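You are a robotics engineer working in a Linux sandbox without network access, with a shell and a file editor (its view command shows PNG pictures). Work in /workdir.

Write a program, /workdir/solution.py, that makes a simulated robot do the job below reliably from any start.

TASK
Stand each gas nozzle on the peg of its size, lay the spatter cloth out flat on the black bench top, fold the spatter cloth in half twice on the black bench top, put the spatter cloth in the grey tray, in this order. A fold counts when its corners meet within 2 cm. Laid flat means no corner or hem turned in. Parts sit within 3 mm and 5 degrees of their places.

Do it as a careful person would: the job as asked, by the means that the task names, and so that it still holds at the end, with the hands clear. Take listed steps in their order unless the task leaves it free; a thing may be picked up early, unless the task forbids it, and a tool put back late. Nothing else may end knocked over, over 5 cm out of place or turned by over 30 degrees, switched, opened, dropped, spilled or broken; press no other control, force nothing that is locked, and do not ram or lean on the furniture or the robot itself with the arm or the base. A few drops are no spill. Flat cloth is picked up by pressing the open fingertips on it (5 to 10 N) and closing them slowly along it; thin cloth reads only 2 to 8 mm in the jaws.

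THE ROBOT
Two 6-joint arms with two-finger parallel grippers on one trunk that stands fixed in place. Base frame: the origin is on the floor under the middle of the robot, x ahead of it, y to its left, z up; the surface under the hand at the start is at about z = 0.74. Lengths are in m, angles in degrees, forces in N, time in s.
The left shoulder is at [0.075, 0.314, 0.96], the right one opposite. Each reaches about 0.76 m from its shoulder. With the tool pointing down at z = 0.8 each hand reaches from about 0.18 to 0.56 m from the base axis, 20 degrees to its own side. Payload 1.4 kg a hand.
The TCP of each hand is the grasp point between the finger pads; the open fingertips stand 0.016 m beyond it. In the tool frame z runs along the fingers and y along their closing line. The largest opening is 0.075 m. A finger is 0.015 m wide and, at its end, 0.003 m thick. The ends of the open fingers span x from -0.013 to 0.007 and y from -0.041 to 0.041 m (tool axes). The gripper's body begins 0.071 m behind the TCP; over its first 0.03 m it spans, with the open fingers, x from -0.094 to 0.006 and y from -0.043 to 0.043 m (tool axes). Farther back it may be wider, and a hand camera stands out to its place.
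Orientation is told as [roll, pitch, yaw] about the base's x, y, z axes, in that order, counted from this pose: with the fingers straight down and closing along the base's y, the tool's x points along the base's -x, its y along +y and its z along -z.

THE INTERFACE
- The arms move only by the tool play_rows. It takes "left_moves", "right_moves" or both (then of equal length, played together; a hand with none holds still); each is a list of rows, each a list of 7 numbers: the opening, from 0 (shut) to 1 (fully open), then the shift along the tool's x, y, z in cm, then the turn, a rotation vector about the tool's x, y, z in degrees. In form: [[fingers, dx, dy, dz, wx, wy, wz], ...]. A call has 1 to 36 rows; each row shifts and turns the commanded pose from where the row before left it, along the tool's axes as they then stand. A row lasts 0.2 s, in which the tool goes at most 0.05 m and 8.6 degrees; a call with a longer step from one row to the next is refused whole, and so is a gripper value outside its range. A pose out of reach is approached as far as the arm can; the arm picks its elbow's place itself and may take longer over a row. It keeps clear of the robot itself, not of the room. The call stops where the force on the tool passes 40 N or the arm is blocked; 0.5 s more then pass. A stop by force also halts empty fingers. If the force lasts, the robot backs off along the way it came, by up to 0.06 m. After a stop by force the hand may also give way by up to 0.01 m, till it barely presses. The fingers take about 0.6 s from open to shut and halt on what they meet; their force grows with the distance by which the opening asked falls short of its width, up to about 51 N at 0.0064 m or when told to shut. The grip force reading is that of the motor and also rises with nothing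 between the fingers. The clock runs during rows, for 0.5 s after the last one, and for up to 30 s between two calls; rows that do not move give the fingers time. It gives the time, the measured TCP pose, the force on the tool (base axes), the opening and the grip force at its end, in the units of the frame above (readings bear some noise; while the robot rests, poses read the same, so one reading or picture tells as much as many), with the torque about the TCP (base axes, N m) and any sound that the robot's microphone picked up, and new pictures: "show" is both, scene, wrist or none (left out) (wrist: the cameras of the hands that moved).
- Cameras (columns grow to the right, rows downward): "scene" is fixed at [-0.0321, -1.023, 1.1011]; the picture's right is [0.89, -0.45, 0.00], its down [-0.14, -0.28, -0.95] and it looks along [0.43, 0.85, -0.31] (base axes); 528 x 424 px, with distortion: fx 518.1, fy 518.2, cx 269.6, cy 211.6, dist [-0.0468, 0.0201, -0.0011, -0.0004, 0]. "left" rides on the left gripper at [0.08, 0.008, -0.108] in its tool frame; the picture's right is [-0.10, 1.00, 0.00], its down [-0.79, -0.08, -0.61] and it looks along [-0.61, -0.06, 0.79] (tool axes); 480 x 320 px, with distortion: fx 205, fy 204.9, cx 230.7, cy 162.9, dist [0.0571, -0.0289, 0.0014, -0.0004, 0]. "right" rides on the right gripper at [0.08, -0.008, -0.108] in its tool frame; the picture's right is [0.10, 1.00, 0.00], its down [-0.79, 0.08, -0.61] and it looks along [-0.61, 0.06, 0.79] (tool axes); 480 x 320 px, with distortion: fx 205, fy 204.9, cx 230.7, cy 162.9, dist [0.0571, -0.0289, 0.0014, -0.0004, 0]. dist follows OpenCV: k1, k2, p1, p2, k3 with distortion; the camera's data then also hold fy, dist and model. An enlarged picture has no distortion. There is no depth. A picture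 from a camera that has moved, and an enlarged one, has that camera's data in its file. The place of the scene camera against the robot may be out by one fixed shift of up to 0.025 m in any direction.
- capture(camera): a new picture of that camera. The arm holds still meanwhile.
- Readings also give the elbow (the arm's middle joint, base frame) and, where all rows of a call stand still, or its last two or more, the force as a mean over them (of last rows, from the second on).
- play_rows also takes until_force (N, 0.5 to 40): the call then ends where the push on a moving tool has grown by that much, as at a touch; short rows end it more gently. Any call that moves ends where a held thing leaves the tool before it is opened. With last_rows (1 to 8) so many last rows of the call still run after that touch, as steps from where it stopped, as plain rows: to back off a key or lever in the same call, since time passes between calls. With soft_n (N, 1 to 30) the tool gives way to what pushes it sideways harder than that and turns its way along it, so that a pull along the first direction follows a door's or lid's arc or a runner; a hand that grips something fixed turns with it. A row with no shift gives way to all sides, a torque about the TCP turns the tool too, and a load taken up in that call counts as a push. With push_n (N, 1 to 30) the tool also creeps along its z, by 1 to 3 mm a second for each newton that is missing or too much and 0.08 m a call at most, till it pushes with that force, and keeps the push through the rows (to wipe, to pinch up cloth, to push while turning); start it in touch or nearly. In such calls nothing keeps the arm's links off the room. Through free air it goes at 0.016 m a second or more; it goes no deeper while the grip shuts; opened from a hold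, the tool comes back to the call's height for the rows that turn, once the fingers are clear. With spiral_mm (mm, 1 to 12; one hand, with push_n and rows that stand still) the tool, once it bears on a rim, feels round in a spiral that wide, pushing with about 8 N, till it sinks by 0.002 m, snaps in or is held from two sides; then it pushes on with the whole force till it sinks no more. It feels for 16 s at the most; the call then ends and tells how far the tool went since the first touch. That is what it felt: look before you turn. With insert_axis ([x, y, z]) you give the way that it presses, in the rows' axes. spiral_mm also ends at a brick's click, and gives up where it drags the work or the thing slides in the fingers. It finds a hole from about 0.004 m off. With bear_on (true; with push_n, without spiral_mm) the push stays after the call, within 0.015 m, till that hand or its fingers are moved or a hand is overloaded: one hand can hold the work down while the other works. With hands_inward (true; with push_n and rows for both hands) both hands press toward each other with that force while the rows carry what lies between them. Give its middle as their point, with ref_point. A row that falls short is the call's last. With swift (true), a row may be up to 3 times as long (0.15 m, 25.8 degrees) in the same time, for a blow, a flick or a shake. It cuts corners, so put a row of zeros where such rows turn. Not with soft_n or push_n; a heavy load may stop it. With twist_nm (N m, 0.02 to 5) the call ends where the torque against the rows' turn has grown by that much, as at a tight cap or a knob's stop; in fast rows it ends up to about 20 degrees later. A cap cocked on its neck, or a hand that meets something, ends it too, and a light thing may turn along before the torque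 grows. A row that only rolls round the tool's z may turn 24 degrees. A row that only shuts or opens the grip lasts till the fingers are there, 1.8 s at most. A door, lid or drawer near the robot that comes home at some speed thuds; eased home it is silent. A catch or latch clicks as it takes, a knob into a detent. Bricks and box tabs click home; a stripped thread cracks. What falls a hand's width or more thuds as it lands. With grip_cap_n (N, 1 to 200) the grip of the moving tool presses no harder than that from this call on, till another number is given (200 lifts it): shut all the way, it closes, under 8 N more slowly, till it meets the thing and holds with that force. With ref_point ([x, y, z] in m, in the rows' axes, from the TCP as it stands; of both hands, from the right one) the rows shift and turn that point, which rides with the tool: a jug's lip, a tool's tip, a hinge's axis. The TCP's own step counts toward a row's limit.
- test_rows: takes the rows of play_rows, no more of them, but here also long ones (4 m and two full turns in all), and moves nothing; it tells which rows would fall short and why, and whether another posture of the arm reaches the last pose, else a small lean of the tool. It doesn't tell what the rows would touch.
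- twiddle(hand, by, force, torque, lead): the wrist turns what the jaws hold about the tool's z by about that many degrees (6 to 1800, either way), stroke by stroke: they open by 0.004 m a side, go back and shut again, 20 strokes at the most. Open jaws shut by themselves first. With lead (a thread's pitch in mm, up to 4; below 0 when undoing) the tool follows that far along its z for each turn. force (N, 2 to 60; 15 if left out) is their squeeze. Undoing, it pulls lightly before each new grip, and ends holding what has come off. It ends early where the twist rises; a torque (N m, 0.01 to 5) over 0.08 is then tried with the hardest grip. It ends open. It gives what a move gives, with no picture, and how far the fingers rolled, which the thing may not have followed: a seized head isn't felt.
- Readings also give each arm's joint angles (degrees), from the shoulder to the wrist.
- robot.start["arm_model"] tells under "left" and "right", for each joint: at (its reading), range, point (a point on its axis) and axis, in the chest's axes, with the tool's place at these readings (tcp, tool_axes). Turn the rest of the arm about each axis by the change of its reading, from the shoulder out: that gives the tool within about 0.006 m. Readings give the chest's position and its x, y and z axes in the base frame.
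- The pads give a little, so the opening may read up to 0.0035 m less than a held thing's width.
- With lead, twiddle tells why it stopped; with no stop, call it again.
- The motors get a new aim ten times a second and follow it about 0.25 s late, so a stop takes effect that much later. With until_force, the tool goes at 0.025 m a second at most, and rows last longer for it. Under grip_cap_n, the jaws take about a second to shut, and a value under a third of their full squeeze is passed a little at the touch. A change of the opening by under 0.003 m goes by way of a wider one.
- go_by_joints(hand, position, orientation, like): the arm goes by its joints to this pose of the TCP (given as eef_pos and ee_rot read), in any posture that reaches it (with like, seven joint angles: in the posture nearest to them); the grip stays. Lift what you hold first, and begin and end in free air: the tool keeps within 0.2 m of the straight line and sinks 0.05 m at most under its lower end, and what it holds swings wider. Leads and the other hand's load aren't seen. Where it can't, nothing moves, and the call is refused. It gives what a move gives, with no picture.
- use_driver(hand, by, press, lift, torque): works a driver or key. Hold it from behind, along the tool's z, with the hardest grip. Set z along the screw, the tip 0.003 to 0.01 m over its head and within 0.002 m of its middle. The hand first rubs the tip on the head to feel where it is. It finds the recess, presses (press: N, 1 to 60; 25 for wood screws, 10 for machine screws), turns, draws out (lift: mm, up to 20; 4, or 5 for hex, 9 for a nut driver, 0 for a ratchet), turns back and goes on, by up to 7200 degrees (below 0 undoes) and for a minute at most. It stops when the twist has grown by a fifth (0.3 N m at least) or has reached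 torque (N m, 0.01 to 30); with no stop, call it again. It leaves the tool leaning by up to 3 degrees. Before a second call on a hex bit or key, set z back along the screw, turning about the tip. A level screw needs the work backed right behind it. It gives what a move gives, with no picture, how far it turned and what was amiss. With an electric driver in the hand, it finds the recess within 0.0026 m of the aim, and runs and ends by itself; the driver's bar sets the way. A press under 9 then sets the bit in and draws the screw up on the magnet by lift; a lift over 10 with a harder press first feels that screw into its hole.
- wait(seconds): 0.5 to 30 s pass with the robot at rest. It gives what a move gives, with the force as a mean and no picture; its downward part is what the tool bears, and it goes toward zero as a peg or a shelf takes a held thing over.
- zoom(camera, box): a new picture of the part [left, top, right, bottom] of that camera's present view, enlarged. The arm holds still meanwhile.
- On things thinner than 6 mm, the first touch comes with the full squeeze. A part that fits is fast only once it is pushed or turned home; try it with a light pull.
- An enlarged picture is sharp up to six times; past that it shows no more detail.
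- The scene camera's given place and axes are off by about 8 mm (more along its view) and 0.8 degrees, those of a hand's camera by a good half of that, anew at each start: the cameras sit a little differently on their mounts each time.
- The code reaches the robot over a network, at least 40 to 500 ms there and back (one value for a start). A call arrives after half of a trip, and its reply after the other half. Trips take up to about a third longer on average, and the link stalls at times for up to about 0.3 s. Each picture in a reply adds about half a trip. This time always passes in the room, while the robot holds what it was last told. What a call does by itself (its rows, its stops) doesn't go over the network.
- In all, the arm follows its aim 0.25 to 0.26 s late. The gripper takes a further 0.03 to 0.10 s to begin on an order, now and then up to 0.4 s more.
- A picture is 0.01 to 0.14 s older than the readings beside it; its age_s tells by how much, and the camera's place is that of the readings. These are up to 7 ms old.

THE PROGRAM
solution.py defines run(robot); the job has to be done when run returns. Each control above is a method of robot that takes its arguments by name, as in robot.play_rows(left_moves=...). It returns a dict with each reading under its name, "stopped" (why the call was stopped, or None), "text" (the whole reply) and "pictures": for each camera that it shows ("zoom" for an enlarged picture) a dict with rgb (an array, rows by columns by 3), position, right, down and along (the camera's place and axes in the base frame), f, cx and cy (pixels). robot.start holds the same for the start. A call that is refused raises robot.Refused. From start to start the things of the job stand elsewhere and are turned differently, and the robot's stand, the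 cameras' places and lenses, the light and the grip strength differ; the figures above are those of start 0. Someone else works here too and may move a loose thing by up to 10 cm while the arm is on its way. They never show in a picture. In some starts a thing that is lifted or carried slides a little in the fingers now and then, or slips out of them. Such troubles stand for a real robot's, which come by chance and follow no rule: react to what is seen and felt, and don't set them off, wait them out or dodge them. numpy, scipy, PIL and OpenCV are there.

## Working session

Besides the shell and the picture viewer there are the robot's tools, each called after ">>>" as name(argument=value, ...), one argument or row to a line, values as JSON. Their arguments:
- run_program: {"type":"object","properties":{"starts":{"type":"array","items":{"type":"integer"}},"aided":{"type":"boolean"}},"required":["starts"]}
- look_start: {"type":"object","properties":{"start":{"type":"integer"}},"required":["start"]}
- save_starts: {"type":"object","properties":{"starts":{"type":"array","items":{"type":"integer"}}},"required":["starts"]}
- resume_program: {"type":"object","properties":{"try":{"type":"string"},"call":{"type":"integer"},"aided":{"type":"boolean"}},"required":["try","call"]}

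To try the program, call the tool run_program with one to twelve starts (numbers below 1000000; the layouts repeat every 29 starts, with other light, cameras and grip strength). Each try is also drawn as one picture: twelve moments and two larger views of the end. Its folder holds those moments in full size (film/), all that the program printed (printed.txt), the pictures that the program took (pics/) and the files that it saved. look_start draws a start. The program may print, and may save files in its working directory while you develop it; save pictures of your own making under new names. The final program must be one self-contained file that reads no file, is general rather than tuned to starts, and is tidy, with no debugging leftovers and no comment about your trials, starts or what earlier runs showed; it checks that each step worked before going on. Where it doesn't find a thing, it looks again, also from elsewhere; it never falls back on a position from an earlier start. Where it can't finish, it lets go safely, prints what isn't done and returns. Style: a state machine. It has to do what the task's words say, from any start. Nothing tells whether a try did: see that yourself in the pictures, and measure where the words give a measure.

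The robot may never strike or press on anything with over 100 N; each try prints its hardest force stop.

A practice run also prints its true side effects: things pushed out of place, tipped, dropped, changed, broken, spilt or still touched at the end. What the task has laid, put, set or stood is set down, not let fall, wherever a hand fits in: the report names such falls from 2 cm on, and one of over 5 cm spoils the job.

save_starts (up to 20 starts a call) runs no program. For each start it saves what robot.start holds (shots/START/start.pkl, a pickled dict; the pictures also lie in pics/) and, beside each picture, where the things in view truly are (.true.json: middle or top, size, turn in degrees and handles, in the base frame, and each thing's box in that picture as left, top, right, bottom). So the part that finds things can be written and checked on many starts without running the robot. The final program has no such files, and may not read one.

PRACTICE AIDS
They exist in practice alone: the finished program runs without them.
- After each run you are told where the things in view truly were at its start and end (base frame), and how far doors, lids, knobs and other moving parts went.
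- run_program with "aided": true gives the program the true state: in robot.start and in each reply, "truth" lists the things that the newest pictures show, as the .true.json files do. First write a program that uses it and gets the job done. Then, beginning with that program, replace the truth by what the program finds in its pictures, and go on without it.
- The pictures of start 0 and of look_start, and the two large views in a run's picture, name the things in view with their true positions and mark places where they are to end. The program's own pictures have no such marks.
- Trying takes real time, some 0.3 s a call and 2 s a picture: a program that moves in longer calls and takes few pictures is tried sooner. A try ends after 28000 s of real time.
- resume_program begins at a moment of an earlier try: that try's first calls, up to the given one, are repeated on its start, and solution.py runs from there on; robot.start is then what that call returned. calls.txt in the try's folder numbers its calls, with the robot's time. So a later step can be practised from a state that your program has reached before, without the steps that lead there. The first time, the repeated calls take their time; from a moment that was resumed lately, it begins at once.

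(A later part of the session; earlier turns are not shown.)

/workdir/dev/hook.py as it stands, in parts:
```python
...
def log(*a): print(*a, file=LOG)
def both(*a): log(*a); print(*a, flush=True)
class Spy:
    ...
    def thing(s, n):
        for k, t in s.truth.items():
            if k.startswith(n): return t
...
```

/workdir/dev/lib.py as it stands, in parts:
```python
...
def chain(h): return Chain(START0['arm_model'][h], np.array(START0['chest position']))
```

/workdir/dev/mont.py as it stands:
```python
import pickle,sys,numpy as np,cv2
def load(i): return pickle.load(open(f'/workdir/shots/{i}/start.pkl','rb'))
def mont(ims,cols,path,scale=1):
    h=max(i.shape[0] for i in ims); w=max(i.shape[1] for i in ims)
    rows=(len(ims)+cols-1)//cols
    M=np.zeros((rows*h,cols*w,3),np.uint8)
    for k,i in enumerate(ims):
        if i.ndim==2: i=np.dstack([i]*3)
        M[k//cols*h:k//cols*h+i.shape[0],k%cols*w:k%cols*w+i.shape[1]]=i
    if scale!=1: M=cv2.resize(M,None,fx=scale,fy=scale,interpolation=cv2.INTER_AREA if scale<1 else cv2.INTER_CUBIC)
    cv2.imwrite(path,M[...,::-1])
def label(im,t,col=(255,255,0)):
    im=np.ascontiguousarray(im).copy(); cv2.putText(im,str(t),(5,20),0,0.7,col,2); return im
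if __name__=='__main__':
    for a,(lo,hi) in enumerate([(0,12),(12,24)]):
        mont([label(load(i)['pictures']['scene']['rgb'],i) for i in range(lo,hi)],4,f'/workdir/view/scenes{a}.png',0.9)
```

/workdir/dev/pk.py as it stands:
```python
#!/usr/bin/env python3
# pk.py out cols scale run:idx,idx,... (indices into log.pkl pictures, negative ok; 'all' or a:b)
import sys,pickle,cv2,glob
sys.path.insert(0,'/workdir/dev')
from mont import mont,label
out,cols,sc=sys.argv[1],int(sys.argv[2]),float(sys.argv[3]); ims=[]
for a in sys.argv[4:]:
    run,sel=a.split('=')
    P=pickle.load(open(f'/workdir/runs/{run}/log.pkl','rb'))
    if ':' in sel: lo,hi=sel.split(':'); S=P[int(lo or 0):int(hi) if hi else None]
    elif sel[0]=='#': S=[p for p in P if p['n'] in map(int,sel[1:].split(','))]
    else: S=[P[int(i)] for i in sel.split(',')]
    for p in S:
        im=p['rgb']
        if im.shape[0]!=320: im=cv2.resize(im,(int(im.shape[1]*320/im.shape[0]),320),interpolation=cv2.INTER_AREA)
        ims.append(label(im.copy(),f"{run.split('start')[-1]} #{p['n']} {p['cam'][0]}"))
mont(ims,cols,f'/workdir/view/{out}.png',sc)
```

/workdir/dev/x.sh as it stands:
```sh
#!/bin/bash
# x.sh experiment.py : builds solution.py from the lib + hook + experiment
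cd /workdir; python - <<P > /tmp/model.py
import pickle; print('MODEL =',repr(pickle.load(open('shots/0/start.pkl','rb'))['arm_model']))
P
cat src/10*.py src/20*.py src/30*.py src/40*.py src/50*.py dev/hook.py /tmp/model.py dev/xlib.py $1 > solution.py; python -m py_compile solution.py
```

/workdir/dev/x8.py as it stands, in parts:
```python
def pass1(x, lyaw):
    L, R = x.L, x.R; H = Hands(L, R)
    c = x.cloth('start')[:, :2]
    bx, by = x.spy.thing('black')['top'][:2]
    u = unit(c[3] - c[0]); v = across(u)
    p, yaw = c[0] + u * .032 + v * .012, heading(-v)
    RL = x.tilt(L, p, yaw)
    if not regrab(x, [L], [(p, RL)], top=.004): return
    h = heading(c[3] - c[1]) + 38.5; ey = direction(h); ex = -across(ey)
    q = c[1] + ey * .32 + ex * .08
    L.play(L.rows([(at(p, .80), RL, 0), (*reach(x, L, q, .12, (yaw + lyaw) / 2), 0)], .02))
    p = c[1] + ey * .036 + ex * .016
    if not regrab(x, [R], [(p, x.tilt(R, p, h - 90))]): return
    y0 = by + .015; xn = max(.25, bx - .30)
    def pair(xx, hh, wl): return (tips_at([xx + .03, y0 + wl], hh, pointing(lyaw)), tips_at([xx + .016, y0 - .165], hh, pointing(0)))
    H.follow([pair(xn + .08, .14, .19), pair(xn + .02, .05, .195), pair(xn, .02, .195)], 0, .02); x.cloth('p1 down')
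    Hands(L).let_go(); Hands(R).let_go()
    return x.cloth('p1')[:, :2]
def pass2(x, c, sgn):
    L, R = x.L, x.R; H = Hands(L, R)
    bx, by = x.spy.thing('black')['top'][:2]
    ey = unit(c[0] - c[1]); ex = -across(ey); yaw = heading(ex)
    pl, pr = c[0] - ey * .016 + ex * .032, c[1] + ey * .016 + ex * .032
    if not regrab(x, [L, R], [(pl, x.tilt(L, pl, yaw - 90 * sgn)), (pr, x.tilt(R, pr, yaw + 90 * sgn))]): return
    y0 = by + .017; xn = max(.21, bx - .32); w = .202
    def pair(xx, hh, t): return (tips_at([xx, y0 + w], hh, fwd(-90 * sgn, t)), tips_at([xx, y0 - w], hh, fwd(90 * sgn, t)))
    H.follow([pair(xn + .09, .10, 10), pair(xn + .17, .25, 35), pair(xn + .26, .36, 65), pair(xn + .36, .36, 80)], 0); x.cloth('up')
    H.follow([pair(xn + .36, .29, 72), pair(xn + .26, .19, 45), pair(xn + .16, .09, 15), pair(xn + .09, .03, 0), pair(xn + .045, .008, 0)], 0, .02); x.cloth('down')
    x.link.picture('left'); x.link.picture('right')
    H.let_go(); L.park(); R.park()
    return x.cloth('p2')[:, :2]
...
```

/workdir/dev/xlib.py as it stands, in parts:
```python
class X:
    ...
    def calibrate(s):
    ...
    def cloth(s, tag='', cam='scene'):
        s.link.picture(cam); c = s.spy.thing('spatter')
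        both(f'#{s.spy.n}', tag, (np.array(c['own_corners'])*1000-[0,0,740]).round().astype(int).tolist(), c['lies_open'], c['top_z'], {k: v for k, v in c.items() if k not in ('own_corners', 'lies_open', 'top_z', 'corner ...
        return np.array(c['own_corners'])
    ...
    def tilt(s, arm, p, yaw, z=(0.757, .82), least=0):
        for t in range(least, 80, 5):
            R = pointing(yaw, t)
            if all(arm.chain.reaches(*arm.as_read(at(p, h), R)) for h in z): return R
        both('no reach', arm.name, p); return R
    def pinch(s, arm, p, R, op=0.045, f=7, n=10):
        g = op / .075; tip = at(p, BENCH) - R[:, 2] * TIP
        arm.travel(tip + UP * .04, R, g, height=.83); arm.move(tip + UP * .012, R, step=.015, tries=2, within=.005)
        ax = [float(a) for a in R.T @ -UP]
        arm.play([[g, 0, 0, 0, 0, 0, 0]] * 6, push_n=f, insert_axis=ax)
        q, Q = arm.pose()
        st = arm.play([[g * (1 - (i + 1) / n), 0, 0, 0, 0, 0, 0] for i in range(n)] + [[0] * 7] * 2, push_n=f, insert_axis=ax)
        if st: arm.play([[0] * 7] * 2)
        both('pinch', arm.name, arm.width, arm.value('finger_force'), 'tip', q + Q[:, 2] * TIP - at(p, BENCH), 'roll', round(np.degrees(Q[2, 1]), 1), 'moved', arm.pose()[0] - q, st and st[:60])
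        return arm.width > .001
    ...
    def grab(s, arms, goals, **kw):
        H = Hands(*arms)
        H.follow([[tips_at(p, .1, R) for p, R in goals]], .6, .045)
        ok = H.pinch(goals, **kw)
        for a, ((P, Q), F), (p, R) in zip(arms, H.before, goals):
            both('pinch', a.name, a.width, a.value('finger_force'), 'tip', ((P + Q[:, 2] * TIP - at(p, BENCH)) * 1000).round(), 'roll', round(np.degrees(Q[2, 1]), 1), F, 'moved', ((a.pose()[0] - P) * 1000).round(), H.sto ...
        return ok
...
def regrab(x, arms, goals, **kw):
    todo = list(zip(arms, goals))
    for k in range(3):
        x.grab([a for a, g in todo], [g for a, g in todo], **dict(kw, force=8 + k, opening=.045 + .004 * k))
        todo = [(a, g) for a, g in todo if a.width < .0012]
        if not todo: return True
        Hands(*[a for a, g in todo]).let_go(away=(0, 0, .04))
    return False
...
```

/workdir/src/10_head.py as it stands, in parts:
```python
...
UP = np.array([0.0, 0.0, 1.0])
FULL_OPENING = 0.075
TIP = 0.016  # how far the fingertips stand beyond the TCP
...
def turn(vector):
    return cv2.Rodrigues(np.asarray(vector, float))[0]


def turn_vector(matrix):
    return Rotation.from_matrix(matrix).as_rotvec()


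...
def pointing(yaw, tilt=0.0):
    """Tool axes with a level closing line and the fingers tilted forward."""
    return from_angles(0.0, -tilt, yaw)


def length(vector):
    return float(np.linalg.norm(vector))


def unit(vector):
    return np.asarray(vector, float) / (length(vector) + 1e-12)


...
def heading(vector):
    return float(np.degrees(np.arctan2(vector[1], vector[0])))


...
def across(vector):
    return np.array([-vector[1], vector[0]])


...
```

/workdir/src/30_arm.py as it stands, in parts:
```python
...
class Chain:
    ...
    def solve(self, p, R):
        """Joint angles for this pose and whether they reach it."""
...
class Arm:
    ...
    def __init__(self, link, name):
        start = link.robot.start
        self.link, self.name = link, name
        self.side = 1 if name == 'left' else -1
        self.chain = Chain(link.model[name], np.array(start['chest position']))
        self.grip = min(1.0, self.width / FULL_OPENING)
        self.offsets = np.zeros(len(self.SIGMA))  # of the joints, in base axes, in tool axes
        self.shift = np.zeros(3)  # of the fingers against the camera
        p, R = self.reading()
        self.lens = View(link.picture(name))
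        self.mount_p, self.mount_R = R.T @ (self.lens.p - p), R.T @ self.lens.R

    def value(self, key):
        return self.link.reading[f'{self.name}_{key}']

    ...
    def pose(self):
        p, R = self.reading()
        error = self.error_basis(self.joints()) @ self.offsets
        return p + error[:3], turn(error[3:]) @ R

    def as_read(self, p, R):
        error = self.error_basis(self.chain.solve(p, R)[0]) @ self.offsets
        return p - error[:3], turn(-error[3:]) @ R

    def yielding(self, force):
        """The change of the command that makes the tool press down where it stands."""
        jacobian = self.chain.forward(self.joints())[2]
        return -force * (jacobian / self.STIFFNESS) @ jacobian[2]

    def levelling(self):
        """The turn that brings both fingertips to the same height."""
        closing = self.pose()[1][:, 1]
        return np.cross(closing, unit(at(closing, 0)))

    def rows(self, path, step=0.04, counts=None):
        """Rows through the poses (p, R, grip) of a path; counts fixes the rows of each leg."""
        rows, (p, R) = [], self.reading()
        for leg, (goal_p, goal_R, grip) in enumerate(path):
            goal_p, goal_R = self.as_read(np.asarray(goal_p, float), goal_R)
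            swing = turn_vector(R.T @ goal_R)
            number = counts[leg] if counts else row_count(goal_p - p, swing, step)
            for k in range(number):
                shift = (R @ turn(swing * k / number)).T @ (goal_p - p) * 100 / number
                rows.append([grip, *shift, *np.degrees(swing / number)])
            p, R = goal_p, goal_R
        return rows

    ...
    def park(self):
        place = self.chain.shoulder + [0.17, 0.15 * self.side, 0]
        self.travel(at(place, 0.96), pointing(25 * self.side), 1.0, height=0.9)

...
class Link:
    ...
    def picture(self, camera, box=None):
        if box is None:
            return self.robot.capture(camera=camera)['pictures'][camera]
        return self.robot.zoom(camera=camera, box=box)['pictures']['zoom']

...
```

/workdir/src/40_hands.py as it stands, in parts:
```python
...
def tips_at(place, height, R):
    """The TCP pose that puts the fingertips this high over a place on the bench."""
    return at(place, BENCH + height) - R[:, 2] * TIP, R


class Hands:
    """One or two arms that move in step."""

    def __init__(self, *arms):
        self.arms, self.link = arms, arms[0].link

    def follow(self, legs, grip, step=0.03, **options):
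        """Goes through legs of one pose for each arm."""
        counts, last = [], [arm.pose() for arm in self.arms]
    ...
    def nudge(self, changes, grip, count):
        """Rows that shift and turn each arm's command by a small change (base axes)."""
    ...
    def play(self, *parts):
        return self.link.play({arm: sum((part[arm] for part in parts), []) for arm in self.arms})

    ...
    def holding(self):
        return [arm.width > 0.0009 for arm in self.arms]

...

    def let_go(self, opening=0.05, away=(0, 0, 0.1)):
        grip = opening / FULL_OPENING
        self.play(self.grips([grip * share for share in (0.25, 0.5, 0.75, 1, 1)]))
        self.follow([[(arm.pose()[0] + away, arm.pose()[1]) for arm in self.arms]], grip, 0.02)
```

>>> run_program(
  starts=[14,21],
  aided=true,
)

```text
start 14: the program ran to its end; ended at 147 s after 115 calls; force stops 0; side effects: none; picture: runs/022_start14/film.png
truly, at the start (base frame, m): ten millimetre gas nozzle middle [0.405, 0.496, 0.756], turned 58.0 degrees; thirteen millimetre gas nozzle middle [0.295, 0.395, 0.758], turned -3.0 degrees; sixteen millimetre gas nozzle middle [0.34, 0.44, 0.759], turned -85.0 degrees; nineteen millimetre gas nozzle middle [0.488, 0.425, 0.761], turned 105.0 degrees; twenty-two millimetre gas nozzle middle [0.538, 0.446, 0.762], turned 90.0 degrees; twenty-five millimetre gas nozzle middle [0.411, 0.404, 0.763], turned 34.0 degrees; spatter cloth middle [0.346, 0.026, 0.745], its own corners [[0.308, 0.0, 0.744], [0.187, -0.177, 0.741], [0.226, -0.05, 0.742], [0.541, 0.222, 0.765]], 52% lying open; black bench top top [0.5, 0.02, 0.74], turned -90.0 degrees; grey tray top [0.422, -0.388, 0.744], turned -93.0 degrees; wide bush middle [0.345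, 0.84, 0.757], turned -90.0 degrees; corner boss middle [0.4, 0.84, 0.757], turned -90.0 degrees; wide bush middle [0.345, 0.89, 0.757], turned -90.0 degrees
truly, at the end (base frame, m): ten millimetre gas nozzle middle [0.405, 0.496, 0.756], turned 58.0 degrees; thirteen millimetre gas nozzle middle [0.295, 0.395, 0.758], turned -3.0 degrees; sixteen millimetre gas nozzle middle [0.34, 0.44, 0.759], turned -85.0 degrees; nineteen millimetre gas nozzle middle [0.488, 0.425, 0.761], turned 105.0 degrees; twenty-two millimetre gas nozzle middle [0.538, 0.446, 0.762], turned 90.0 degrees; twenty-five millimetre gas nozzle middle [0.411, 0.404, 0.763], turned 34.0 degrees; spatter cloth middle [0.346, 0.026, 0.745], its own corners [[0.308, 0.0, 0.744], [0.187, -0.177, 0.741], [0.225, -0.049, 0.742], [0.541, 0.222, 0.765]], 52% lying open; black bench top top [0.5, 0.02, 0.74], turned -90.0 degrees; grey tray top [0.422, -0.388, 0.744], turned -93.0 degrees; grey tray middle [0.422, -0.388, 0.757], turned -93.0 degrees; nozzle leaflet middle [0.701, 0.382, 0.873], turned -85.0 degrees
right [0.3, -0.15000000000000002] 0 0 air 0.1/-0.01 F 8.3 -0.4/-0.16 | 0.0/-0.22 0.7/-0.32 2.0/-0.33 2.8/-0.34 2.7/-0.28 2.2/-0.25 1.2/-0.19 0.2/-0.15 -0.6/-0.12 -1.3/0.18 -1.8/0.30 -3.2/0.21 -3.1/0.20 -2.2/0.23 -1.4/0.20 -0.8/-0.02
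right [0.3, -0.15000000000000002] 90 0 air 0.1/0.01 F 9.5 0.1/-0.24 | 0.5/-0.19 1.4/-0.26 2.5/-0.22 3.5/-0.28 3.1/-0.26 2.3/-0.26 1.4/-0.26 0.5/-0.23 -0.5/-0.23 -1.3/-0.15 -2.2/0.22 -2.9/0.27 -2.8/0.23 -2.0/0.08 -1.1/-0.15 -0.5/-0.20
right [0.6, -0.15000000000000002] 0 30 air 0.1/-0.01 F 6.9 -0.6/-0.18 | -0.4/-0.26 0.4/-0.27 1.1/-0.28 2.1/-0.35 2.0/-0.20 1.7/-0.16 0.8/-0.14 0.1/-0.09 -0.9/0.14 -1.3/0.17 -2.2/0.19 -3.0/0.16 -3.0/0.20 -2.5/0.20 -1.6/0.20 -0.6/-0.07
left [0.3, 0.22] 0 0 air 0.1/0.02 F 5.2 0.1/-0.10 | 0.2/-0.11 1.2/-0.15 2.2/-0.26 2.8/-0.20 2.8/-0.14 2.3/-0.15 1.4/-0.15 0.7/-0.13 -0.4/0.23 -1.0/0.29 -1.9/0.35 -3.0/0.40 -2.7/0.16 -2.2/0.11 -1.4/0.09 -0.4/0.12
left [0.3, 0.22] -90 0 air -0.4/0.07 F 5.3 -1.1/0.11 | -0.6/0.17 0.4/-0.21 0.8/-0.21 1.9/-0.31 1.8/-0.19 1.0/-0.09 0.1/0.12 -0.7/0.12 -1.7/0.10 -2.8/0.10 -3.2/0.16 -4.4/0.14 -4.2/0.12 -3.5/0.19 -2.8/0.16 -1.5/0.16
real 208

start 21: the program ran to its end; ended at 135 s after 116 calls; force stops 0; side effects: none; picture: runs/022_start21/film.png
truly, at the start (base frame, m): ten millimetre gas nozzle middle [0.378, 0.471, 0.756], turned 170.0 degrees; thirteen millimetre gas nozzle middle [0.285, 0.463, 0.758], turned 46.0 degrees; sixteen millimetre gas nozzle middle [0.468, 0.596, 0.759], turned -119.0 degrees; nineteen millimetre gas nozzle middle [0.408, 0.623, 0.761], turned 20.0 degrees; twenty-two millimetre gas nozzle middle [0.387, 0.542, 0.762], turned 0.0 degrees; twenty-five millimetre gas nozzle middle [0.571, 0.507, 0.763], turned -29.0 degrees; spatter cloth middle [0.515, 0.141, 0.745], its own corners [[0.477, 0.116, 0.744], [0.351, -0.058, 0.741], [0.393, 0.073, 0.742], [0.729, 0.32, 0.752]], 52% lying open; black bench top top [0.6, 0.12, 0.74], turned -90.0 degrees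; grey tray top [0.555, -0.311, 0.744], turned -92.0 degrees
truly, at the end (base frame, m): ten millimetre gas nozzle middle [0.378, 0.471, 0.756], turned 170.0 degrees; thirteen millimetre gas nozzle middle [0.285, 0.463, 0.758], turned 46.0 degrees; sixteen millimetre gas nozzle middle [0.468, 0.596, 0.759], turned -119.0 degrees; nineteen millimetre gas nozzle middle [0.408, 0.623, 0.761], turned 20.0 degrees; twenty-two millimetre gas nozzle middle [0.387, 0.542, 0.762], turned 0.0 degrees; twenty-five millimetre gas nozzle middle [0.571, 0.507, 0.763], turned -29.0 degrees; spatter cloth middle [0.515, 0.141, 0.745], its own corners [[0.477, 0.116, 0.744], [0.351, -0.058, 0.741], [0.393, 0.073, 0.742], [0.729, 0.32, 0.752]], 52% lying open; black bench top top [0.6, 0.12, 0.74], turned -90.0 degrees; grey tray top [0.555, -0.311, 0.744], turned -92.0 degrees; grey tray middle [0.555, -0.311, 0.757], turned -92.0 degrees
right [0.3, -0.05000000000000002] 0 0 air 0.0/0.00 F 9.1 -0.6/-0.27 | -0.3/-0.28 0.7/-0.29 1.7/-0.29 2.7/-0.34 2.5/-0.22 2.0/-0.17 0.9/-0.18 -0.1/-0.16 -0.7/-0.17 -1.7/0.23 -2.4/0.30 -3.3/0.26 -3.3/0.24 -2.6/0.23 -1.8/0.19 -1.2/-0.25
right [0.3, -0.05000000000000002] 90 0 air 0.1/0.02 F 9.0 0.3/0.22 | 0.9/-0.04 1.5/-0.22 2.2/-0.23 3.3/-0.33 3.2/-0.32 2.4/-0.28 1.4/-0.24 0.6/0.25 0.3/0.26 -0.7/0.30 -1.4/0.33 -2.5/0.36 -2.5/0.25 -1.9/0.21 -1.1/0.15 0.2/0.19
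right [0.6, -0.05000000000000002] 0 30 air -0.2/-0.02 F 12.1 -0.9/-0.29 | -0.7/-0.30 -0.4/-0.36 0.5/-0.35 1.3/-0.33 1.3/-0.29 1.0/-0.26 0.4/-0.19 -0.6/-0.18 -1.3/0.16 -1.7/0.28 -2.3/0.25 -2.9/0.33 -2.8/0.32 -2.4/0.28 -1.5/0.28 -1.0/-0.29
left [0.3, 0.32] 0 0 air 0.2/0.03 F 6.4 -0.1/-0.13 | 0.2/-0.23 1.0/-0.28 2.1/-0.25 2.9/-0.35 2.7/-0.27 2.1/-0.16 1.2/-0.14 0.5/-0.10 -0.3/-0.04 -1.0/0.21 -1.7/0.23 -2.6/0.29 -2.6/0.24 -2.2/0.17 -1.1/0.10 -0.4/-0.04
left [0.3, 0.32] -90 0 air -0.8/0.01 F 6.5 -0.6/0.17 | 0.2/0.14 0.7/-0.22 1.7/-0.25 2.7/-0.29 2.7/-0.22 1.5/-0.12 0.7/-0.04 -0.1/0.14 -1.2/0.18 -2.1/0.11 -3.2/0.11 -4.1/0.17 -3.8/0.16 -2.9/0.18 -1.9/0.14 -1.0/0.17
real 133
```

```bash
cd /workdir
python - <<'E'
s=open('src/40_hands.py').read()
a=s.index("    def pinch("); b=s.index("    def let_go(")
s=s[:a]+'''    def press(self, goals, opening, force, top):
        """Sets the open fingertips down at (place, axes) so that both bear alike."""
        grip = opening / FULL_OPENING
        goals = [(place, turn(rolling_axis(R) * arm.roll) @ R)
                 for arm, (place, R) in zip(self.arms, goals)]
        for height, step in ((0.04, 0.03), (0.012, 0.015), (0.012, 0.015)):
            self.follow([[tips_at(place, top + height, R) for place, R in goals]], grip, step)
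        gaps = [np.r_[tips_at(place, top, R)[0] - arm.pose()[0], turn_vector(R @ arm.pose()[1].T)]
                for arm, (place, R) in zip(self.arms, goals)]
        presses = [arm.yielding(force) for arm in self.arms]
        self.play(self.nudge(gaps, grip, 4), self.nudge(presses, grip, 6), self.grips([grip] * 2))
        rolls = [0.0] * len(self.arms)
        for _ in range(7):
            changes = []
            for k, arm in enumerate(self.arms):
                lack, lean = force - arm.value('ft_force')[2], arm.tip_moment()
                uneven = abs(lean) > 0.25 * force * opening and lack < force / 2
                if uneven and rolls[k] is not None:
                    turned = rolls[k] * lean < 0
                    roll = -rolls[k] / 2 if turned else rolls[k] or np.sign(lean) * 0.011
                    rolls[k] = roll if abs(roll) > 0.004 else None
                else:
                    roll = 0.0
                changes.append(arm.yielding(np.clip(lack, -6, 6) * (abs(lack) > 2))
                               + np.r_[0, 0, 0, rolling_axis(arm.pose()[1]) * roll])
            self.trace.append([(round(np.degrees(a.pose()[1][2, 1]), 1), round(a.tip_moment(), 2), a.value('ft_force')[2]) for a in self.arms])
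            if not np.any(changes):
                break
            self.play(self.nudge(changes, grip, 2), self.grips([grip]))
        for arm in self.arms:
            arm.roll = float(np.clip(arm.pose()[1][2, 1], -0.035, 0.035))
        return presses

    def pinch(self, goals, opening=0.045, force=8.0, top=0.002):
        """Presses the open fingertips on the cloth and shuts them slowly along it."""
        self.trace = []
        presses = self.press(goals, opening, force, top)
        self.before = [(arm.pose(), arm.value('ft_force')) for arm in self.arms]
        count = int(opening / 0.0045)
        grips = np.linspace(opening / FULL_OPENING, 0, count + 1)[1:]
        self.stop = self.play(self.grips([*grips, 0.0, 0.0]))
        self.play(self.nudge([-press for press in presses], 0.0, 3))
        return all(self.holding())

'''+s[b:]
s=s.replace('''class Hands:''','''def rolling_axis(R):
    """The level axis about which a turn raises one fingertip against the other."""
    return unit(np.cross(R[:, 1], UP))


class Hands:''')
open('src/40_hands.py','w').write(s)
s=open('src/30_arm.py').read()
a=s.index("    def levelling("); b=s.index("    def rows(")
s=s[:a]+'''    def tip_moment(self):
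        """The torque that tells which fingertip bears more."""
        R = self.pose()[1]
        moment = np.array(self.value('moment')) - np.cross(R[:, 2] * TIP, self.value('ft_force'))
        return float(moment @ rolling_axis(R))

'''+s[b:]
s=s.replace("        self.shift = np.zeros(3)  # of the fingers against the camera\n","        self.shift = np.zeros(3)  # of the fingers against the camera\n        self.roll = 0.0  # at which both fingertips last bore alike\n")
open('src/30_arm.py','w').write(s)
s=open('dev/xlib.py').read()
s=s.replace("        for a, ((P, Q), F), (p, R) in zip(arms, H.before, goals):\n            both('pinch', a.name, a.width, a.value('finger_force'), 'tip',","        log('trace', H.trace)\n        for a, ((P, Q), F), (p, R) in zip(arms, H.before, goals):\n            both('pinch', a.name, a.width, len(H.trace), 'tip',")
s=s.replace("round(np.degrees(Q[2, 1]), 1), F, 'moved', ((a.pose()[0] - P) * 1000).round(), H.stop and H.stop[:20])","round(np.degrees(Q[2, 1]), 1), F[2], 'moved', ((a.pose()[0] - P) * 1000).round())")
open('dev/xlib.py','w').write(s)
E
python - <<'E'
s=open('/workdir/dev/x8.py').read()
s=s[:s.index('def pass2')].replace("xn = max(.25, bx - .30)","xn = max(.27, bx - .29)").replace("tips_at([xx + .03, y0 + wl]","tips_at([xx + .06, y0 + wl]").replace("y0 - .165","y0 - .17")
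s+='''def least_tilt(x, places, h):
    for t in range(0, 95, 5):
        R = pointing(0, t); good = True
        for arm, p in zip((x.L, x.R), places):
            j, ok = arm.chain.solve(*arm.as_read(*tips_at(p, h, R)))
            good &= ok and j[2] > np.radians(40) and np.minimum(j - arm.chain.low, arm.chain.high - j).min() > .07
        if good: return t
    both('no tilt', places, h); return 80
def pass2(x, c, extra, inset):
    L, R = x.L, x.R; H = Hands(L, R)
    bx, by = x.spy.thing('black')['top'][:2]
    ey = unit(c[0] - c[1]); ex = -across(ey); yaw = heading(ex)
    pl, pr = c[0] - ey * .032 + ex * inset, c[1] + ey * .032 + ex * inset
    if not regrab(x, [L, R], [(pl, x.tilt(L, pl, yaw)), (pr, x.tilt(R, pr, yaw))]): return
    y0 = by + .017; xn = max(.21, bx - .32); w = length(L.pose()[0] - R.pose()[0]) / 2 + .4 * (.44 - length(c[0] - c[1])) + extra
    ts = []
    def pair(xx, hh):
        places = [[xx, y0 + w], [xx, y0 - w]]; t = least_tilt(x, places, hh); ts.append(t)
        return [tips_at(p, hh, pointing(0, t)) for p in places]
    H.follow([pair(xn + .09, .10), pair(xn + .17, .25), pair(xn + .26, .37), pair(xn + .36, .37)], 0); x.cloth('up')
    both('F', L.value('ft_force'), R.value('ft_force'), round(w, 3))
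    H.follow([pair(xn + .36, .31), pair(xn + .26, .21), pair(xn + .16, .11), pair(xn + .07, .03), pair(xn + inset, .006)], 0, .02); x.cloth('down')
    x.link.picture('left'); x.link.picture('right'); both(ts)
    H.let_go(); L.park(); R.park()
    return x.cloth('p2')[:, :2]
def go(x):
    x.calibrate(); x.R.park()
    c = pass1(x, 0)
    if c is not None: pass2(x, c, {1: 0, 14: .005, 3: 0, 24: .005, 21: -.004}[x.k], {1: .012, 14: .012, 3: .018, 24: .018, 21: .012}[x.k])
'''
open('/workdir/dev/x10.py','w').write(s)
E
dev/x.sh dev/x10.py
```

```text
(no output)
```

>>> run_program(
  starts=[1,14,3,24,21],
  aided=true,
)

```text
start 1: the program ran to its end; ended at 115 s after 53 calls; force stops 0; side effects: none; picture: runs/023_start1/film.png
truly, at the start (base frame, m): ten millimetre gas nozzle middle [0.388, 0.447, 0.756], turned -37.0 degrees; thirteen millimetre gas nozzle middle [0.467, 0.362, 0.758], turned -84.0 degrees; sixteen millimetre gas nozzle middle [0.412, 0.398, 0.759], turned -49.0 degrees; nineteen millimetre gas nozzle middle [0.491, 0.42, 0.761], turned -2.0 degrees; twenty-two millimetre gas nozzle middle [0.573, 0.395, 0.762], turned 152.0 degrees; twenty-five millimetre gas nozzle middle [0.499, 0.472, 0.763], turned 113.0 degrees; spatter cloth middle [0.43, 0.041, 0.745], its own corners [[0.397, 0.009, 0.744], [0.306, -0.185, 0.741], [0.324, -0.053, 0.742], [0.591, 0.266, 0.765]], 51% lying open; black bench top top [0.55, 0.02, 0.74], turned -90.0 degrees; grey tray top [0.436, -0.385, 0.744], turned -109.0 degrees
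truly, at the end (base frame, m): ten millimetre gas nozzle middle [0.388, 0.447, 0.756], turned -37.0 degrees; thirteen millimetre gas nozzle middle [0.467, 0.362, 0.758], turned -84.0 degrees; sixteen millimetre gas nozzle middle [0.412, 0.398, 0.759], turned -49.0 degrees; nineteen millimetre gas nozzle middle [0.491, 0.42, 0.761], turned -2.0 degrees; twenty-two millimetre gas nozzle middle [0.573, 0.395, 0.762], turned 152.0 degrees; twenty-five millimetre gas nozzle middle [0.499, 0.472, 0.763], turned 113.0 degrees; spatter cloth middle [0.409, 0.037, 0.742], its own corners [[0.235, 0.255, 0.741], [0.235, -0.17, 0.741], [0.573, -0.183, 0.741], [0.585, 0.252, 0.741]], 98% lying open; black bench top top [0.55, 0.02, 0.74], turned -90.0 degrees; grey tray top [0.436, -0.385, 0.744], turned -109.0 degrees; grey tray middle [0.436, -0.385, 0.757], turned -109.0 degrees
#4 start [[397, 9, 4], [306, -185, 1], [324, -53, 2], [591, 266, 25]] 0.51 0.768 {}
pinch left 0.0025 1 tip [-1.  0.  2.] roll 0.0 8.9 moved [ 0. -0.  1.]
pinch right 0.0025 3 tip [-0.  0. -0.] roll -0.7 7.3 moved [-0. -1.  1.]
#23 p1 down [[346, 216, 16], [279, -136, 7], [307, -43, 25], [560, 269, 26]] 0.55 0.783 {}
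#28 p1 [[219, 247, 1], [271, -173, 1], [298, -49, 3], [559, 269, 26]] 0.7 0.769 {}
pinch left 0.0022 7 tip [ 4. -0.  1.] roll -0.1 4.3 moved [ 1. -8.  1.]
pinch right 0.0022 7 tip [ 1. -1.  1.] roll -0.5 8.0 moved [-0.  8.  1.]
#44 up [[586, 214, 352], [586, -128, 351], [647, -150, 104], [601, 255, 113]] 0.13 1.145 {}
F [-2.7, -0.1, -2.2] [-3.9, -1.0, -3.4] 0.178
#46 down [[235, 232, 1], [240, -140, 1], [571, -183, 1], [585, 252, 1]] 0.94 0.76 {}
[0, 10, 40, 55, 45, 15, 0, 0, 0]
#53 p2 [[235, 255, 1], [235, -170, 1], [573, -183, 1], [585, 252, 1]] 0.98 0.755 {}
real 330

start 14: the program ran to its end; ended at 112 s after 49 calls; force stops 0; side effects: none; picture: runs/023_start14/film.png
truly, at the start (base frame, m): ten millimetre gas nozzle middle [0.405, 0.496, 0.756], turned 58.0 degrees; thirteen millimetre gas nozzle middle [0.295, 0.395, 0.758], turned -3.0 degrees; sixteen millimetre gas nozzle middle [0.34, 0.44, 0.759], turned -85.0 degrees; nineteen millimetre gas nozzle middle [0.488, 0.425, 0.761], turned 105.0 degrees; twenty-two millimetre gas nozzle middle [0.538, 0.446, 0.762], turned 90.0 degrees; twenty-five millimetre gas nozzle middle [0.411, 0.404, 0.763], turned 34.0 degrees; spatter cloth middle [0.346, 0.026, 0.745], its own corners [[0.308, 0.0, 0.744], [0.187, -0.177, 0.741], [0.226, -0.05, 0.742], [0.541, 0.222, 0.765]], 52% lying open; black bench top top [0.5, 0.02, 0.74], turned -90.0 degrees; grey tray top [0.422, -0.388, 0.744], turned -93.0 degrees; wide bush middle [0.345, 0.84, 0.757], turned -90.0 degrees; corner boss middle [0.4, 0.84, 0.757], turned -90.0 degrees; wide bush middle [0.345, 0.89, 0.757], turned -90.0 degrees
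truly, at the end (base frame, m): ten millimetre gas nozzle middle [0.405, 0.496, 0.756], turned 58.0 degrees; thirteen millimetre gas nozzle middle [0.295, 0.395, 0.758], turned -3.0 degrees; sixteen millimetre gas nozzle middle [0.34, 0.44, 0.759], turned -85.0 degrees; nineteen millimetre gas nozzle middle [0.488, 0.425, 0.761], turned 105.0 degrees; twenty-two millimetre gas nozzle middle [0.538, 0.446, 0.762], turned 90.0 degrees; twenty-five millimetre gas nozzle middle [0.411, 0.404, 0.763], turned 34.0 degrees; spatter cloth middle [0.311, 0.07, 0.745], its own corners [[0.372, 0.19, 0.741], [0.215, -0.188, 0.754], [0.53, -0.04, 0.741], [0.276, 0.273, 0.754]], 66% lying open; black bench top top [0.5, 0.02, 0.74], turned -90.0 degrees; grey tray top [0.422, -0.388, 0.744], turned -93.0 degrees; grey tray middle [0.422, -0.388, 0.757], turned -93.0 degrees
#4 start [[308, 0, 4], [187, -177, 1], [226, -50, 2], [541, 222, 25]] 0.52 0.768 {}
pinch left 0.0019 1 tip [-2.  2. -0.] roll -0.0 7.3 moved [-1.  1.  1.]
pinch right 0.0024 4 tip [-2. -1.  1.] roll -1.8 7.9 moved [0. 2. 1.]
#24 p1 down [[351, 214, 2], [281, -139, 8], [475, -57, 1], [478, 249, 26]] 0.4 0.786 {}
#29 p1 [[344, 218, 6], [286, -178, 1], [476, -56, 1], [478, 249, 26]] 0.47 0.786 {}
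pinch left 0.002 3 tip [-1.  1. -3.] roll 0.3 8.9 moved [-1. -1.  1.]
pinch right 0.0022 3 tip [ 4. -1. -1.] roll -1.8 6.7 moved [-2.  2.  1.]
#40 up [[526, 167, 164], [561, -163, 352], [588, -50, 139], [595, 267, 371]] 0.22 1.142 {}
F [-3.6, -0.1, -2.7] [-2.8, 0.7, -3.6] 0.188
#42 down [[377, 182, 1], [219, -174, 1], [529, -37, 1], [279, 273, 12]] 0.63 0.779 {}
[0, 5, 35, 50, 45, 10, 0, 0, 0]
#49 p2 [[372, 190, 1], [215, -188, 14], [530, -40, 1], [276, 273, 14]] 0.66 0.778 {}
real 342

start 3: the program ran to its end; ended at 95 s after 49 calls; force stops 0; side effects: none; picture: runs/023_start3/film.png
truly, at the start (base frame, m): ten millimetre gas nozzle middle [0.576, 0.411, 0.756], turned 22.0 degrees; thirteen millimetre gas nozzle middle [0.347, 0.555, 0.758], turned 43.0 degrees; sixteen millimetre gas nozzle middle [0.516, 0.437, 0.759], turned 3.0 degrees; nineteen millimetre gas nozzle middle [0.486, 0.507, 0.761], turned 97.0 degrees; twenty-two millimetre gas nozzle middle [0.401, 0.509, 0.762], turned -118.0 degrees; twenty-five millimetre gas nozzle middle [0.506, 0.582, 0.763], turned 49.0 degrees; spatter cloth middle [0.509, 0.082, 0.745], its own corners [[0.477, 0.049, 0.744], [0.394, -0.148, 0.741], [0.406, -0.016, 0.742], [0.662, 0.312, 0.765]], 51% lying open; black bench top top [0.6, 0.07, 0.74], turned -90.0 degrees; grey tray top [0.519, -0.32, 0.744], turned -85.0 degrees
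truly, at the end (base frame, m): ten millimetre gas nozzle middle [0.576, 0.411, 0.756], turned 22.0 degrees; sixteen millimetre gas nozzle middle [0.516, 0.437, 0.759], turned 3.0 degrees; nineteen millimetre gas nozzle middle [0.486, 0.507, 0.761], turned 97.0 degrees; twenty-two millimetre gas nozzle middle [0.401, 0.509, 0.762], turned -118.0 degrees; twenty-five millimetre gas nozzle middle [0.506, 0.582, 0.763], turned 49.0 degrees; spatter cloth middle [0.456, 0.081, 0.742], its own corners [[0.292, 0.297, 0.742], [0.293, -0.124, 0.741], [0.625, -0.138, 0.742], [0.613, 0.3, 0.741]], 94% lying open; black bench top top [0.6, 0.07, 0.74], turned -90.0 degrees; grey tray top [0.519, -0.32, 0.744], turned -85.0 degrees; grey tray middle [0.519, -0.32, 0.757], turned -85.0 degrees
#4 start [[477, 49, 4], [394, -148, 1], [406, -16, 2], [662, 312, 25]] 0.51 0.768 {}
pinch left 0.0022 1 tip [-3.  2. -0.] roll 0.2 7.5 moved [ 3. -3. 18.]
pinch right 0.0025 4 tip [-1. -0. -0.] roll -1.3 8.0 moved [-0.  1.  1.]
#24 p1 down [[386, 273, 6], [317, -102, 2], [349, -6, 13], [637, 291, 27]] 0.59 0.779 {}
#29 p1 [[295, 294, 1], [317, -134, 2], [348, -7, 2], [636, 291, 27]] 0.7 0.769 {}
pinch left 0.0022 3 tip [ 0.  0. -1.] roll 0.3 8.7 moved [ -1. -11.   1.]
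pinch right 0.0022 3 tip [-1. -1.  0.] roll -1.8 6.9 moved [ 3. 14.  1.]
#40 up [[638, 264, 337], [637, -94, 348], [728, -123, 126], [672, 284, 103]] 0.16 1.142 {}
F [-3.6, 0.2, -2.1] [-4.9, -2.0, -3.0] 0.175
#42 down [[296, 280, 1], [299, -96, 1], [625, -139, 2], [613, 300, 1]] 0.91 0.762 {}
[0, 15, 50, 65, 60, 30, 0, 0, 0]
#49 p2 [[292, 297, 2], [293, -124, 1], [625, -138, 2], [613, 300, 1]] 0.94 0.76 {}
real 275

start 24: the program ran to its end; ended at 103 s after 50 calls; force stops 0; side effects: none; picture: runs/023_start24/film.png
truly, at the start (base frame, m): ten millimetre gas nozzle middle [0.445, 0.476, 0.756], turned -54.0 degrees; thirteen millimetre gas nozzle middle [0.465, 0.385, 0.758], turned 42.0 degrees; sixteen millimetre gas nozzle middle [0.304, 0.328, 0.759], turned -142.0 degrees; nineteen millimetre gas nozzle middle [0.616, 0.382, 0.761], turned 107.0 degrees; twenty-two millimetre gas nozzle middle [0.546, 0.419, 0.762], turned 110.0 degrees; twenty-five millimetre gas nozzle middle [0.381, 0.366, 0.763], turned -153.0 degrees; spatter cloth middle [0.501, -0.042, 0.745], its own corners [[0.464, -0.07, 0.744], [0.352, -0.252, 0.741], [0.384, -0.123, 0.742], [0.686, 0.163, 0.765]], 52% lying open; black bench top top [0.6, -0.03, 0.74], turned -90.0 degrees; grey tray top [0.484, -0.429, 0.744], turned -70.0 degrees; grey tray middle [0.484, -0.429, 0.757], turned -70.0 degrees; wide bush middle [0.445, 0.79, 0.757], turned -90.0 degrees
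truly, at the end (base frame, m): ten millimetre gas nozzle middle [0.445, 0.476, 0.756], turned -54.0 degrees; thirteen millimetre gas nozzle middle [0.465, 0.385, 0.758], turned 42.0 degrees; sixteen millimetre gas nozzle middle [0.304, 0.328, 0.759], turned -142.0 degrees; nineteen millimetre gas nozzle middle [0.616, 0.382, 0.761], turned 107.0 degrees; twenty-two millimetre gas nozzle middle [0.546, 0.419, 0.762], turned 110.0 degrees; twenty-five millimetre gas nozzle middle [0.381, 0.366, 0.763], turned -153.0 degrees; spatter cloth middle [0.458, -0.03, 0.743], its own corners [[0.28, 0.188, 0.741], [0.294, -0.234, 0.741], [0.639, -0.237, 0.741], [0.585, 0.162, 0.741]], 90% lying open; black bench top top [0.6, -0.03, 0.74], turned -90.0 degrees; grey tray top [0.484, -0.429, 0.744], turned -70.0 degrees; grey tray middle [0.484, -0.429, 0.757], turned -70.0 degrees; wide bush middle [0.445, 0.79, 0.757], turned -90.0 degrees
#4 start [[464, -70, 4], [352, -252, 1], [384, -123, 2], [686, 163, 25]] 0.52 0.768 {}
pinch left 0.0024 2 tip [-1.  1.  2.] roll -0.3 7.1 moved [ 1. -4.  4.]
pinch right 0.0022 5 tip [ 2.  0. -2.] roll -0.7 8.6 moved [-0.  0.  1.]
#26 p1 down [[387, 168, 16], [309, -190, 3], [353, -103, 25], [640, 182, 28]] 0.61 0.777 {}
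#31 p1 [[303, 199, 1], [307, -234, 1], [347, -106, 2], [639, 183, 29]] 0.7 0.769 {}
pinch left 0.0014 2 tip [ 4. -2. -1.] roll -0.5 6.6 moved [ 0. -4.  2.]
pinch right 0.0022 2 tip [-1. -0. -1.] roll -1.0 8.5 moved [-0.  3.  1.]
#41 up [[625, 169, 348], [638, -200, 344], [698, -247, 128], [676, 116, 39]] 0.17 1.143 {}
F [-4.3, 1.2, -4.0] [-3.7, -0.2, -1.9] 0.188
#43 down [[290, 167, 3], [298, -213, 1], [639, -236, 1], [585, 162, 1]] 0.86 0.769 {}
[0, 15, 45, 60, 55, 20, 0, 0, 0]
#50 p2 [[280, 188, 1], [294, -234, 1], [639, -237, 1], [585, 162, 1]] 0.9 0.769 {}
real 278

start 21: the program ran to its end; ended at 105 s after 54 calls; force stops 0; side effects: none; picture: runs/023_start21/film.png
truly, at the start (base frame, m): ten millimetre gas nozzle middle [0.378, 0.471, 0.756], turned 170.0 degrees; thirteen millimetre gas nozzle middle [0.285, 0.463, 0.758], turned 46.0 degrees; sixteen millimetre gas nozzle middle [0.468, 0.596, 0.759], turned -119.0 degrees; nineteen millimetre gas nozzle middle [0.408, 0.623, 0.761], turned 20.0 degrees; twenty-two millimetre gas nozzle middle [0.387, 0.542, 0.762], turned 0.0 degrees; twenty-five millimetre gas nozzle middle [0.571, 0.507, 0.763], turned -29.0 degrees; spatter cloth middle [0.515, 0.141, 0.745], its own corners [[0.477, 0.116, 0.744], [0.351, -0.058, 0.741], [0.393, 0.073, 0.742], [0.729, 0.32, 0.752]], 52% lying open; black bench top top [0.6, 0.12, 0.74], turned -90.0 degrees; grey tray top [0.555, -0.311, 0.744], turned -92.0 degrees
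truly, at the end (base frame, m): ten millimetre gas nozzle middle [0.378, 0.471, 0.756], turned 170.0 degrees; thirteen millimetre gas nozzle middle [0.285, 0.463, 0.758], turned 46.0 degrees; sixteen millimetre gas nozzle middle [0.468, 0.596, 0.759], turned -119.0 degrees; twenty-two millimetre gas nozzle middle [0.387, 0.542, 0.762], turned 0.0 degrees; twenty-five millimetre gas nozzle middle [0.571, 0.507, 0.763], turned -29.0 degrees; spatter cloth middle [0.464, 0.133, 0.741], its own corners [[0.291, 0.346, 0.742], [0.295, -0.077, 0.741], [0.631, -0.089, 0.741], [0.636, 0.351, 0.741]], 98% lying open; black bench top top [0.6, 0.12, 0.74], turned -90.0 degrees; grey tray top [0.555, -0.311, 0.744], turned -92.0 degrees; grey tray middle [0.555, -0.311, 0.757], turned -92.0 degrees
#4 start [[477, 116, 4], [351, -58, 1], [393, 73, 2], [729, 320, 12]] 0.52 0.768 {}
pinch left 0.0027 1 tip [-2.  1. -1.] roll -0.4 7.8 moved [-3.  1.  3.]
pinch right 0.0023 4 tip [-2. -1.  4.] roll -1.8 7.8 moved [ 3.  8. 15.]
#24 p1 down [[392, 330, 4], [319, -53, 11], [354, 59, 2], [660, 332, 2]] 0.64 0.782 {}
#29 p1 [[307, 348, 1], [300, -75, 2], [354, 58, 2], [660, 332, 2]] 0.73 0.772 {}
pinch left 0.0023 7 tip [-3. -1. -2.] roll -0.4 8.4 moved [-1. -7.  1.]
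pinch right 0.0025 7 tip [-1. -1.  4.] roll -1.4 6.5 moved [ 4. 14.  1.]
#45 up [[650, 304, 344], [651, -38, 360], [675, -89, 129], [671, 345, 108]] 0.17 1.146 {}
F [-2.9, 0.1, -1.4] [3.6, 2.3, 1.3] 0.172
#47 down [[293, 324, 1], [303, -47, 1], [631, -90, 1], [635, 351, 1]] 0.94 0.759 {}
[0, 20, 55, 70, 65, 35, 5, 0, 0]
#54 p2 [[291, 346, 2], [295, -77, 1], [631, -89, 1], [636, 351, 1]] 0.98 0.756 {}
real 300
```

```bash
cd /workdir; python dev/pk.py a 4 0.9 023_start1=-5,-3,-2,-1 023_start3=-5,-3,-2,-1 023_start24=-5,-3,-2,-1 023_start14=-7,-6,-5,-1; grep trace runs/023_start{1,21}/log.txt | sed 's/np.float64//g' | cut -c1-420
```

```text
runs/023_start1/log.txt:trace [[((0.0), 0.08, 8.9)]]
runs/023_start1/log.txt:trace [[((-0.1), -0.15, 7.8)], [((-0.3), -0.18, 6.2)], [((-0.7), -0.05, 7.3)]]
runs/023_start1/log.txt:trace [[((0.0), 0.07, 4.6), ((-1.1), 0.13, 8.9)], [((0.0), 0.04, 4.2), ((-0.9), 0.13, 8.9)], [((-0.1), 0.09, 4.0), ((-0.6), -0.06, 9.7)], [((-0.1), 0.06, 4.7), ((-0.5), -0.08, 9.5)], [((-0.1), 0.1, 4.7), ((-0.5), -0.06, 9.5)], [((-0.1), 0.06, 4.5), ((-0.5), -0.07, 8.8)], [((-0.1), 0.07, 4.2), ((-0.5), -0.12, 10.1)]]
runs/023_start21/log.txt:trace [[((-0.4), 0.01, 7.8)]]
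runs/023_start21/log.txt:trace [[((-0.6), -0.2, 10.1)], [((-0.7), -0.11, 8.0)], [((-1.0), -0.11, 8.0)], [((-1.8), 0.09, 7.8)]]
runs/023_start21/log.txt:trace [[((-0.5), 0.09, 6.6), ((-2.3), 0.27, 11.0)], [((-0.5), 0.1, 6.5), ((-1.9), 0.13, 7.4)], [((-0.4), 0.03, 5.8), ((-1.8), 0.11, 8.3)], [((-0.4), 0.05, 7.4), ((-1.1), -0.16, 9.6)], [((-0.4), 0.06, 7.8), ((-1.1), -0.17, 9.8)], [((-0.4), 0.05, 7.6), ((-1.2), -0.13, 8.6)], [((-0.4), 0.02, 7.8), ((-1.2), -0.1, 8.2)]]
```

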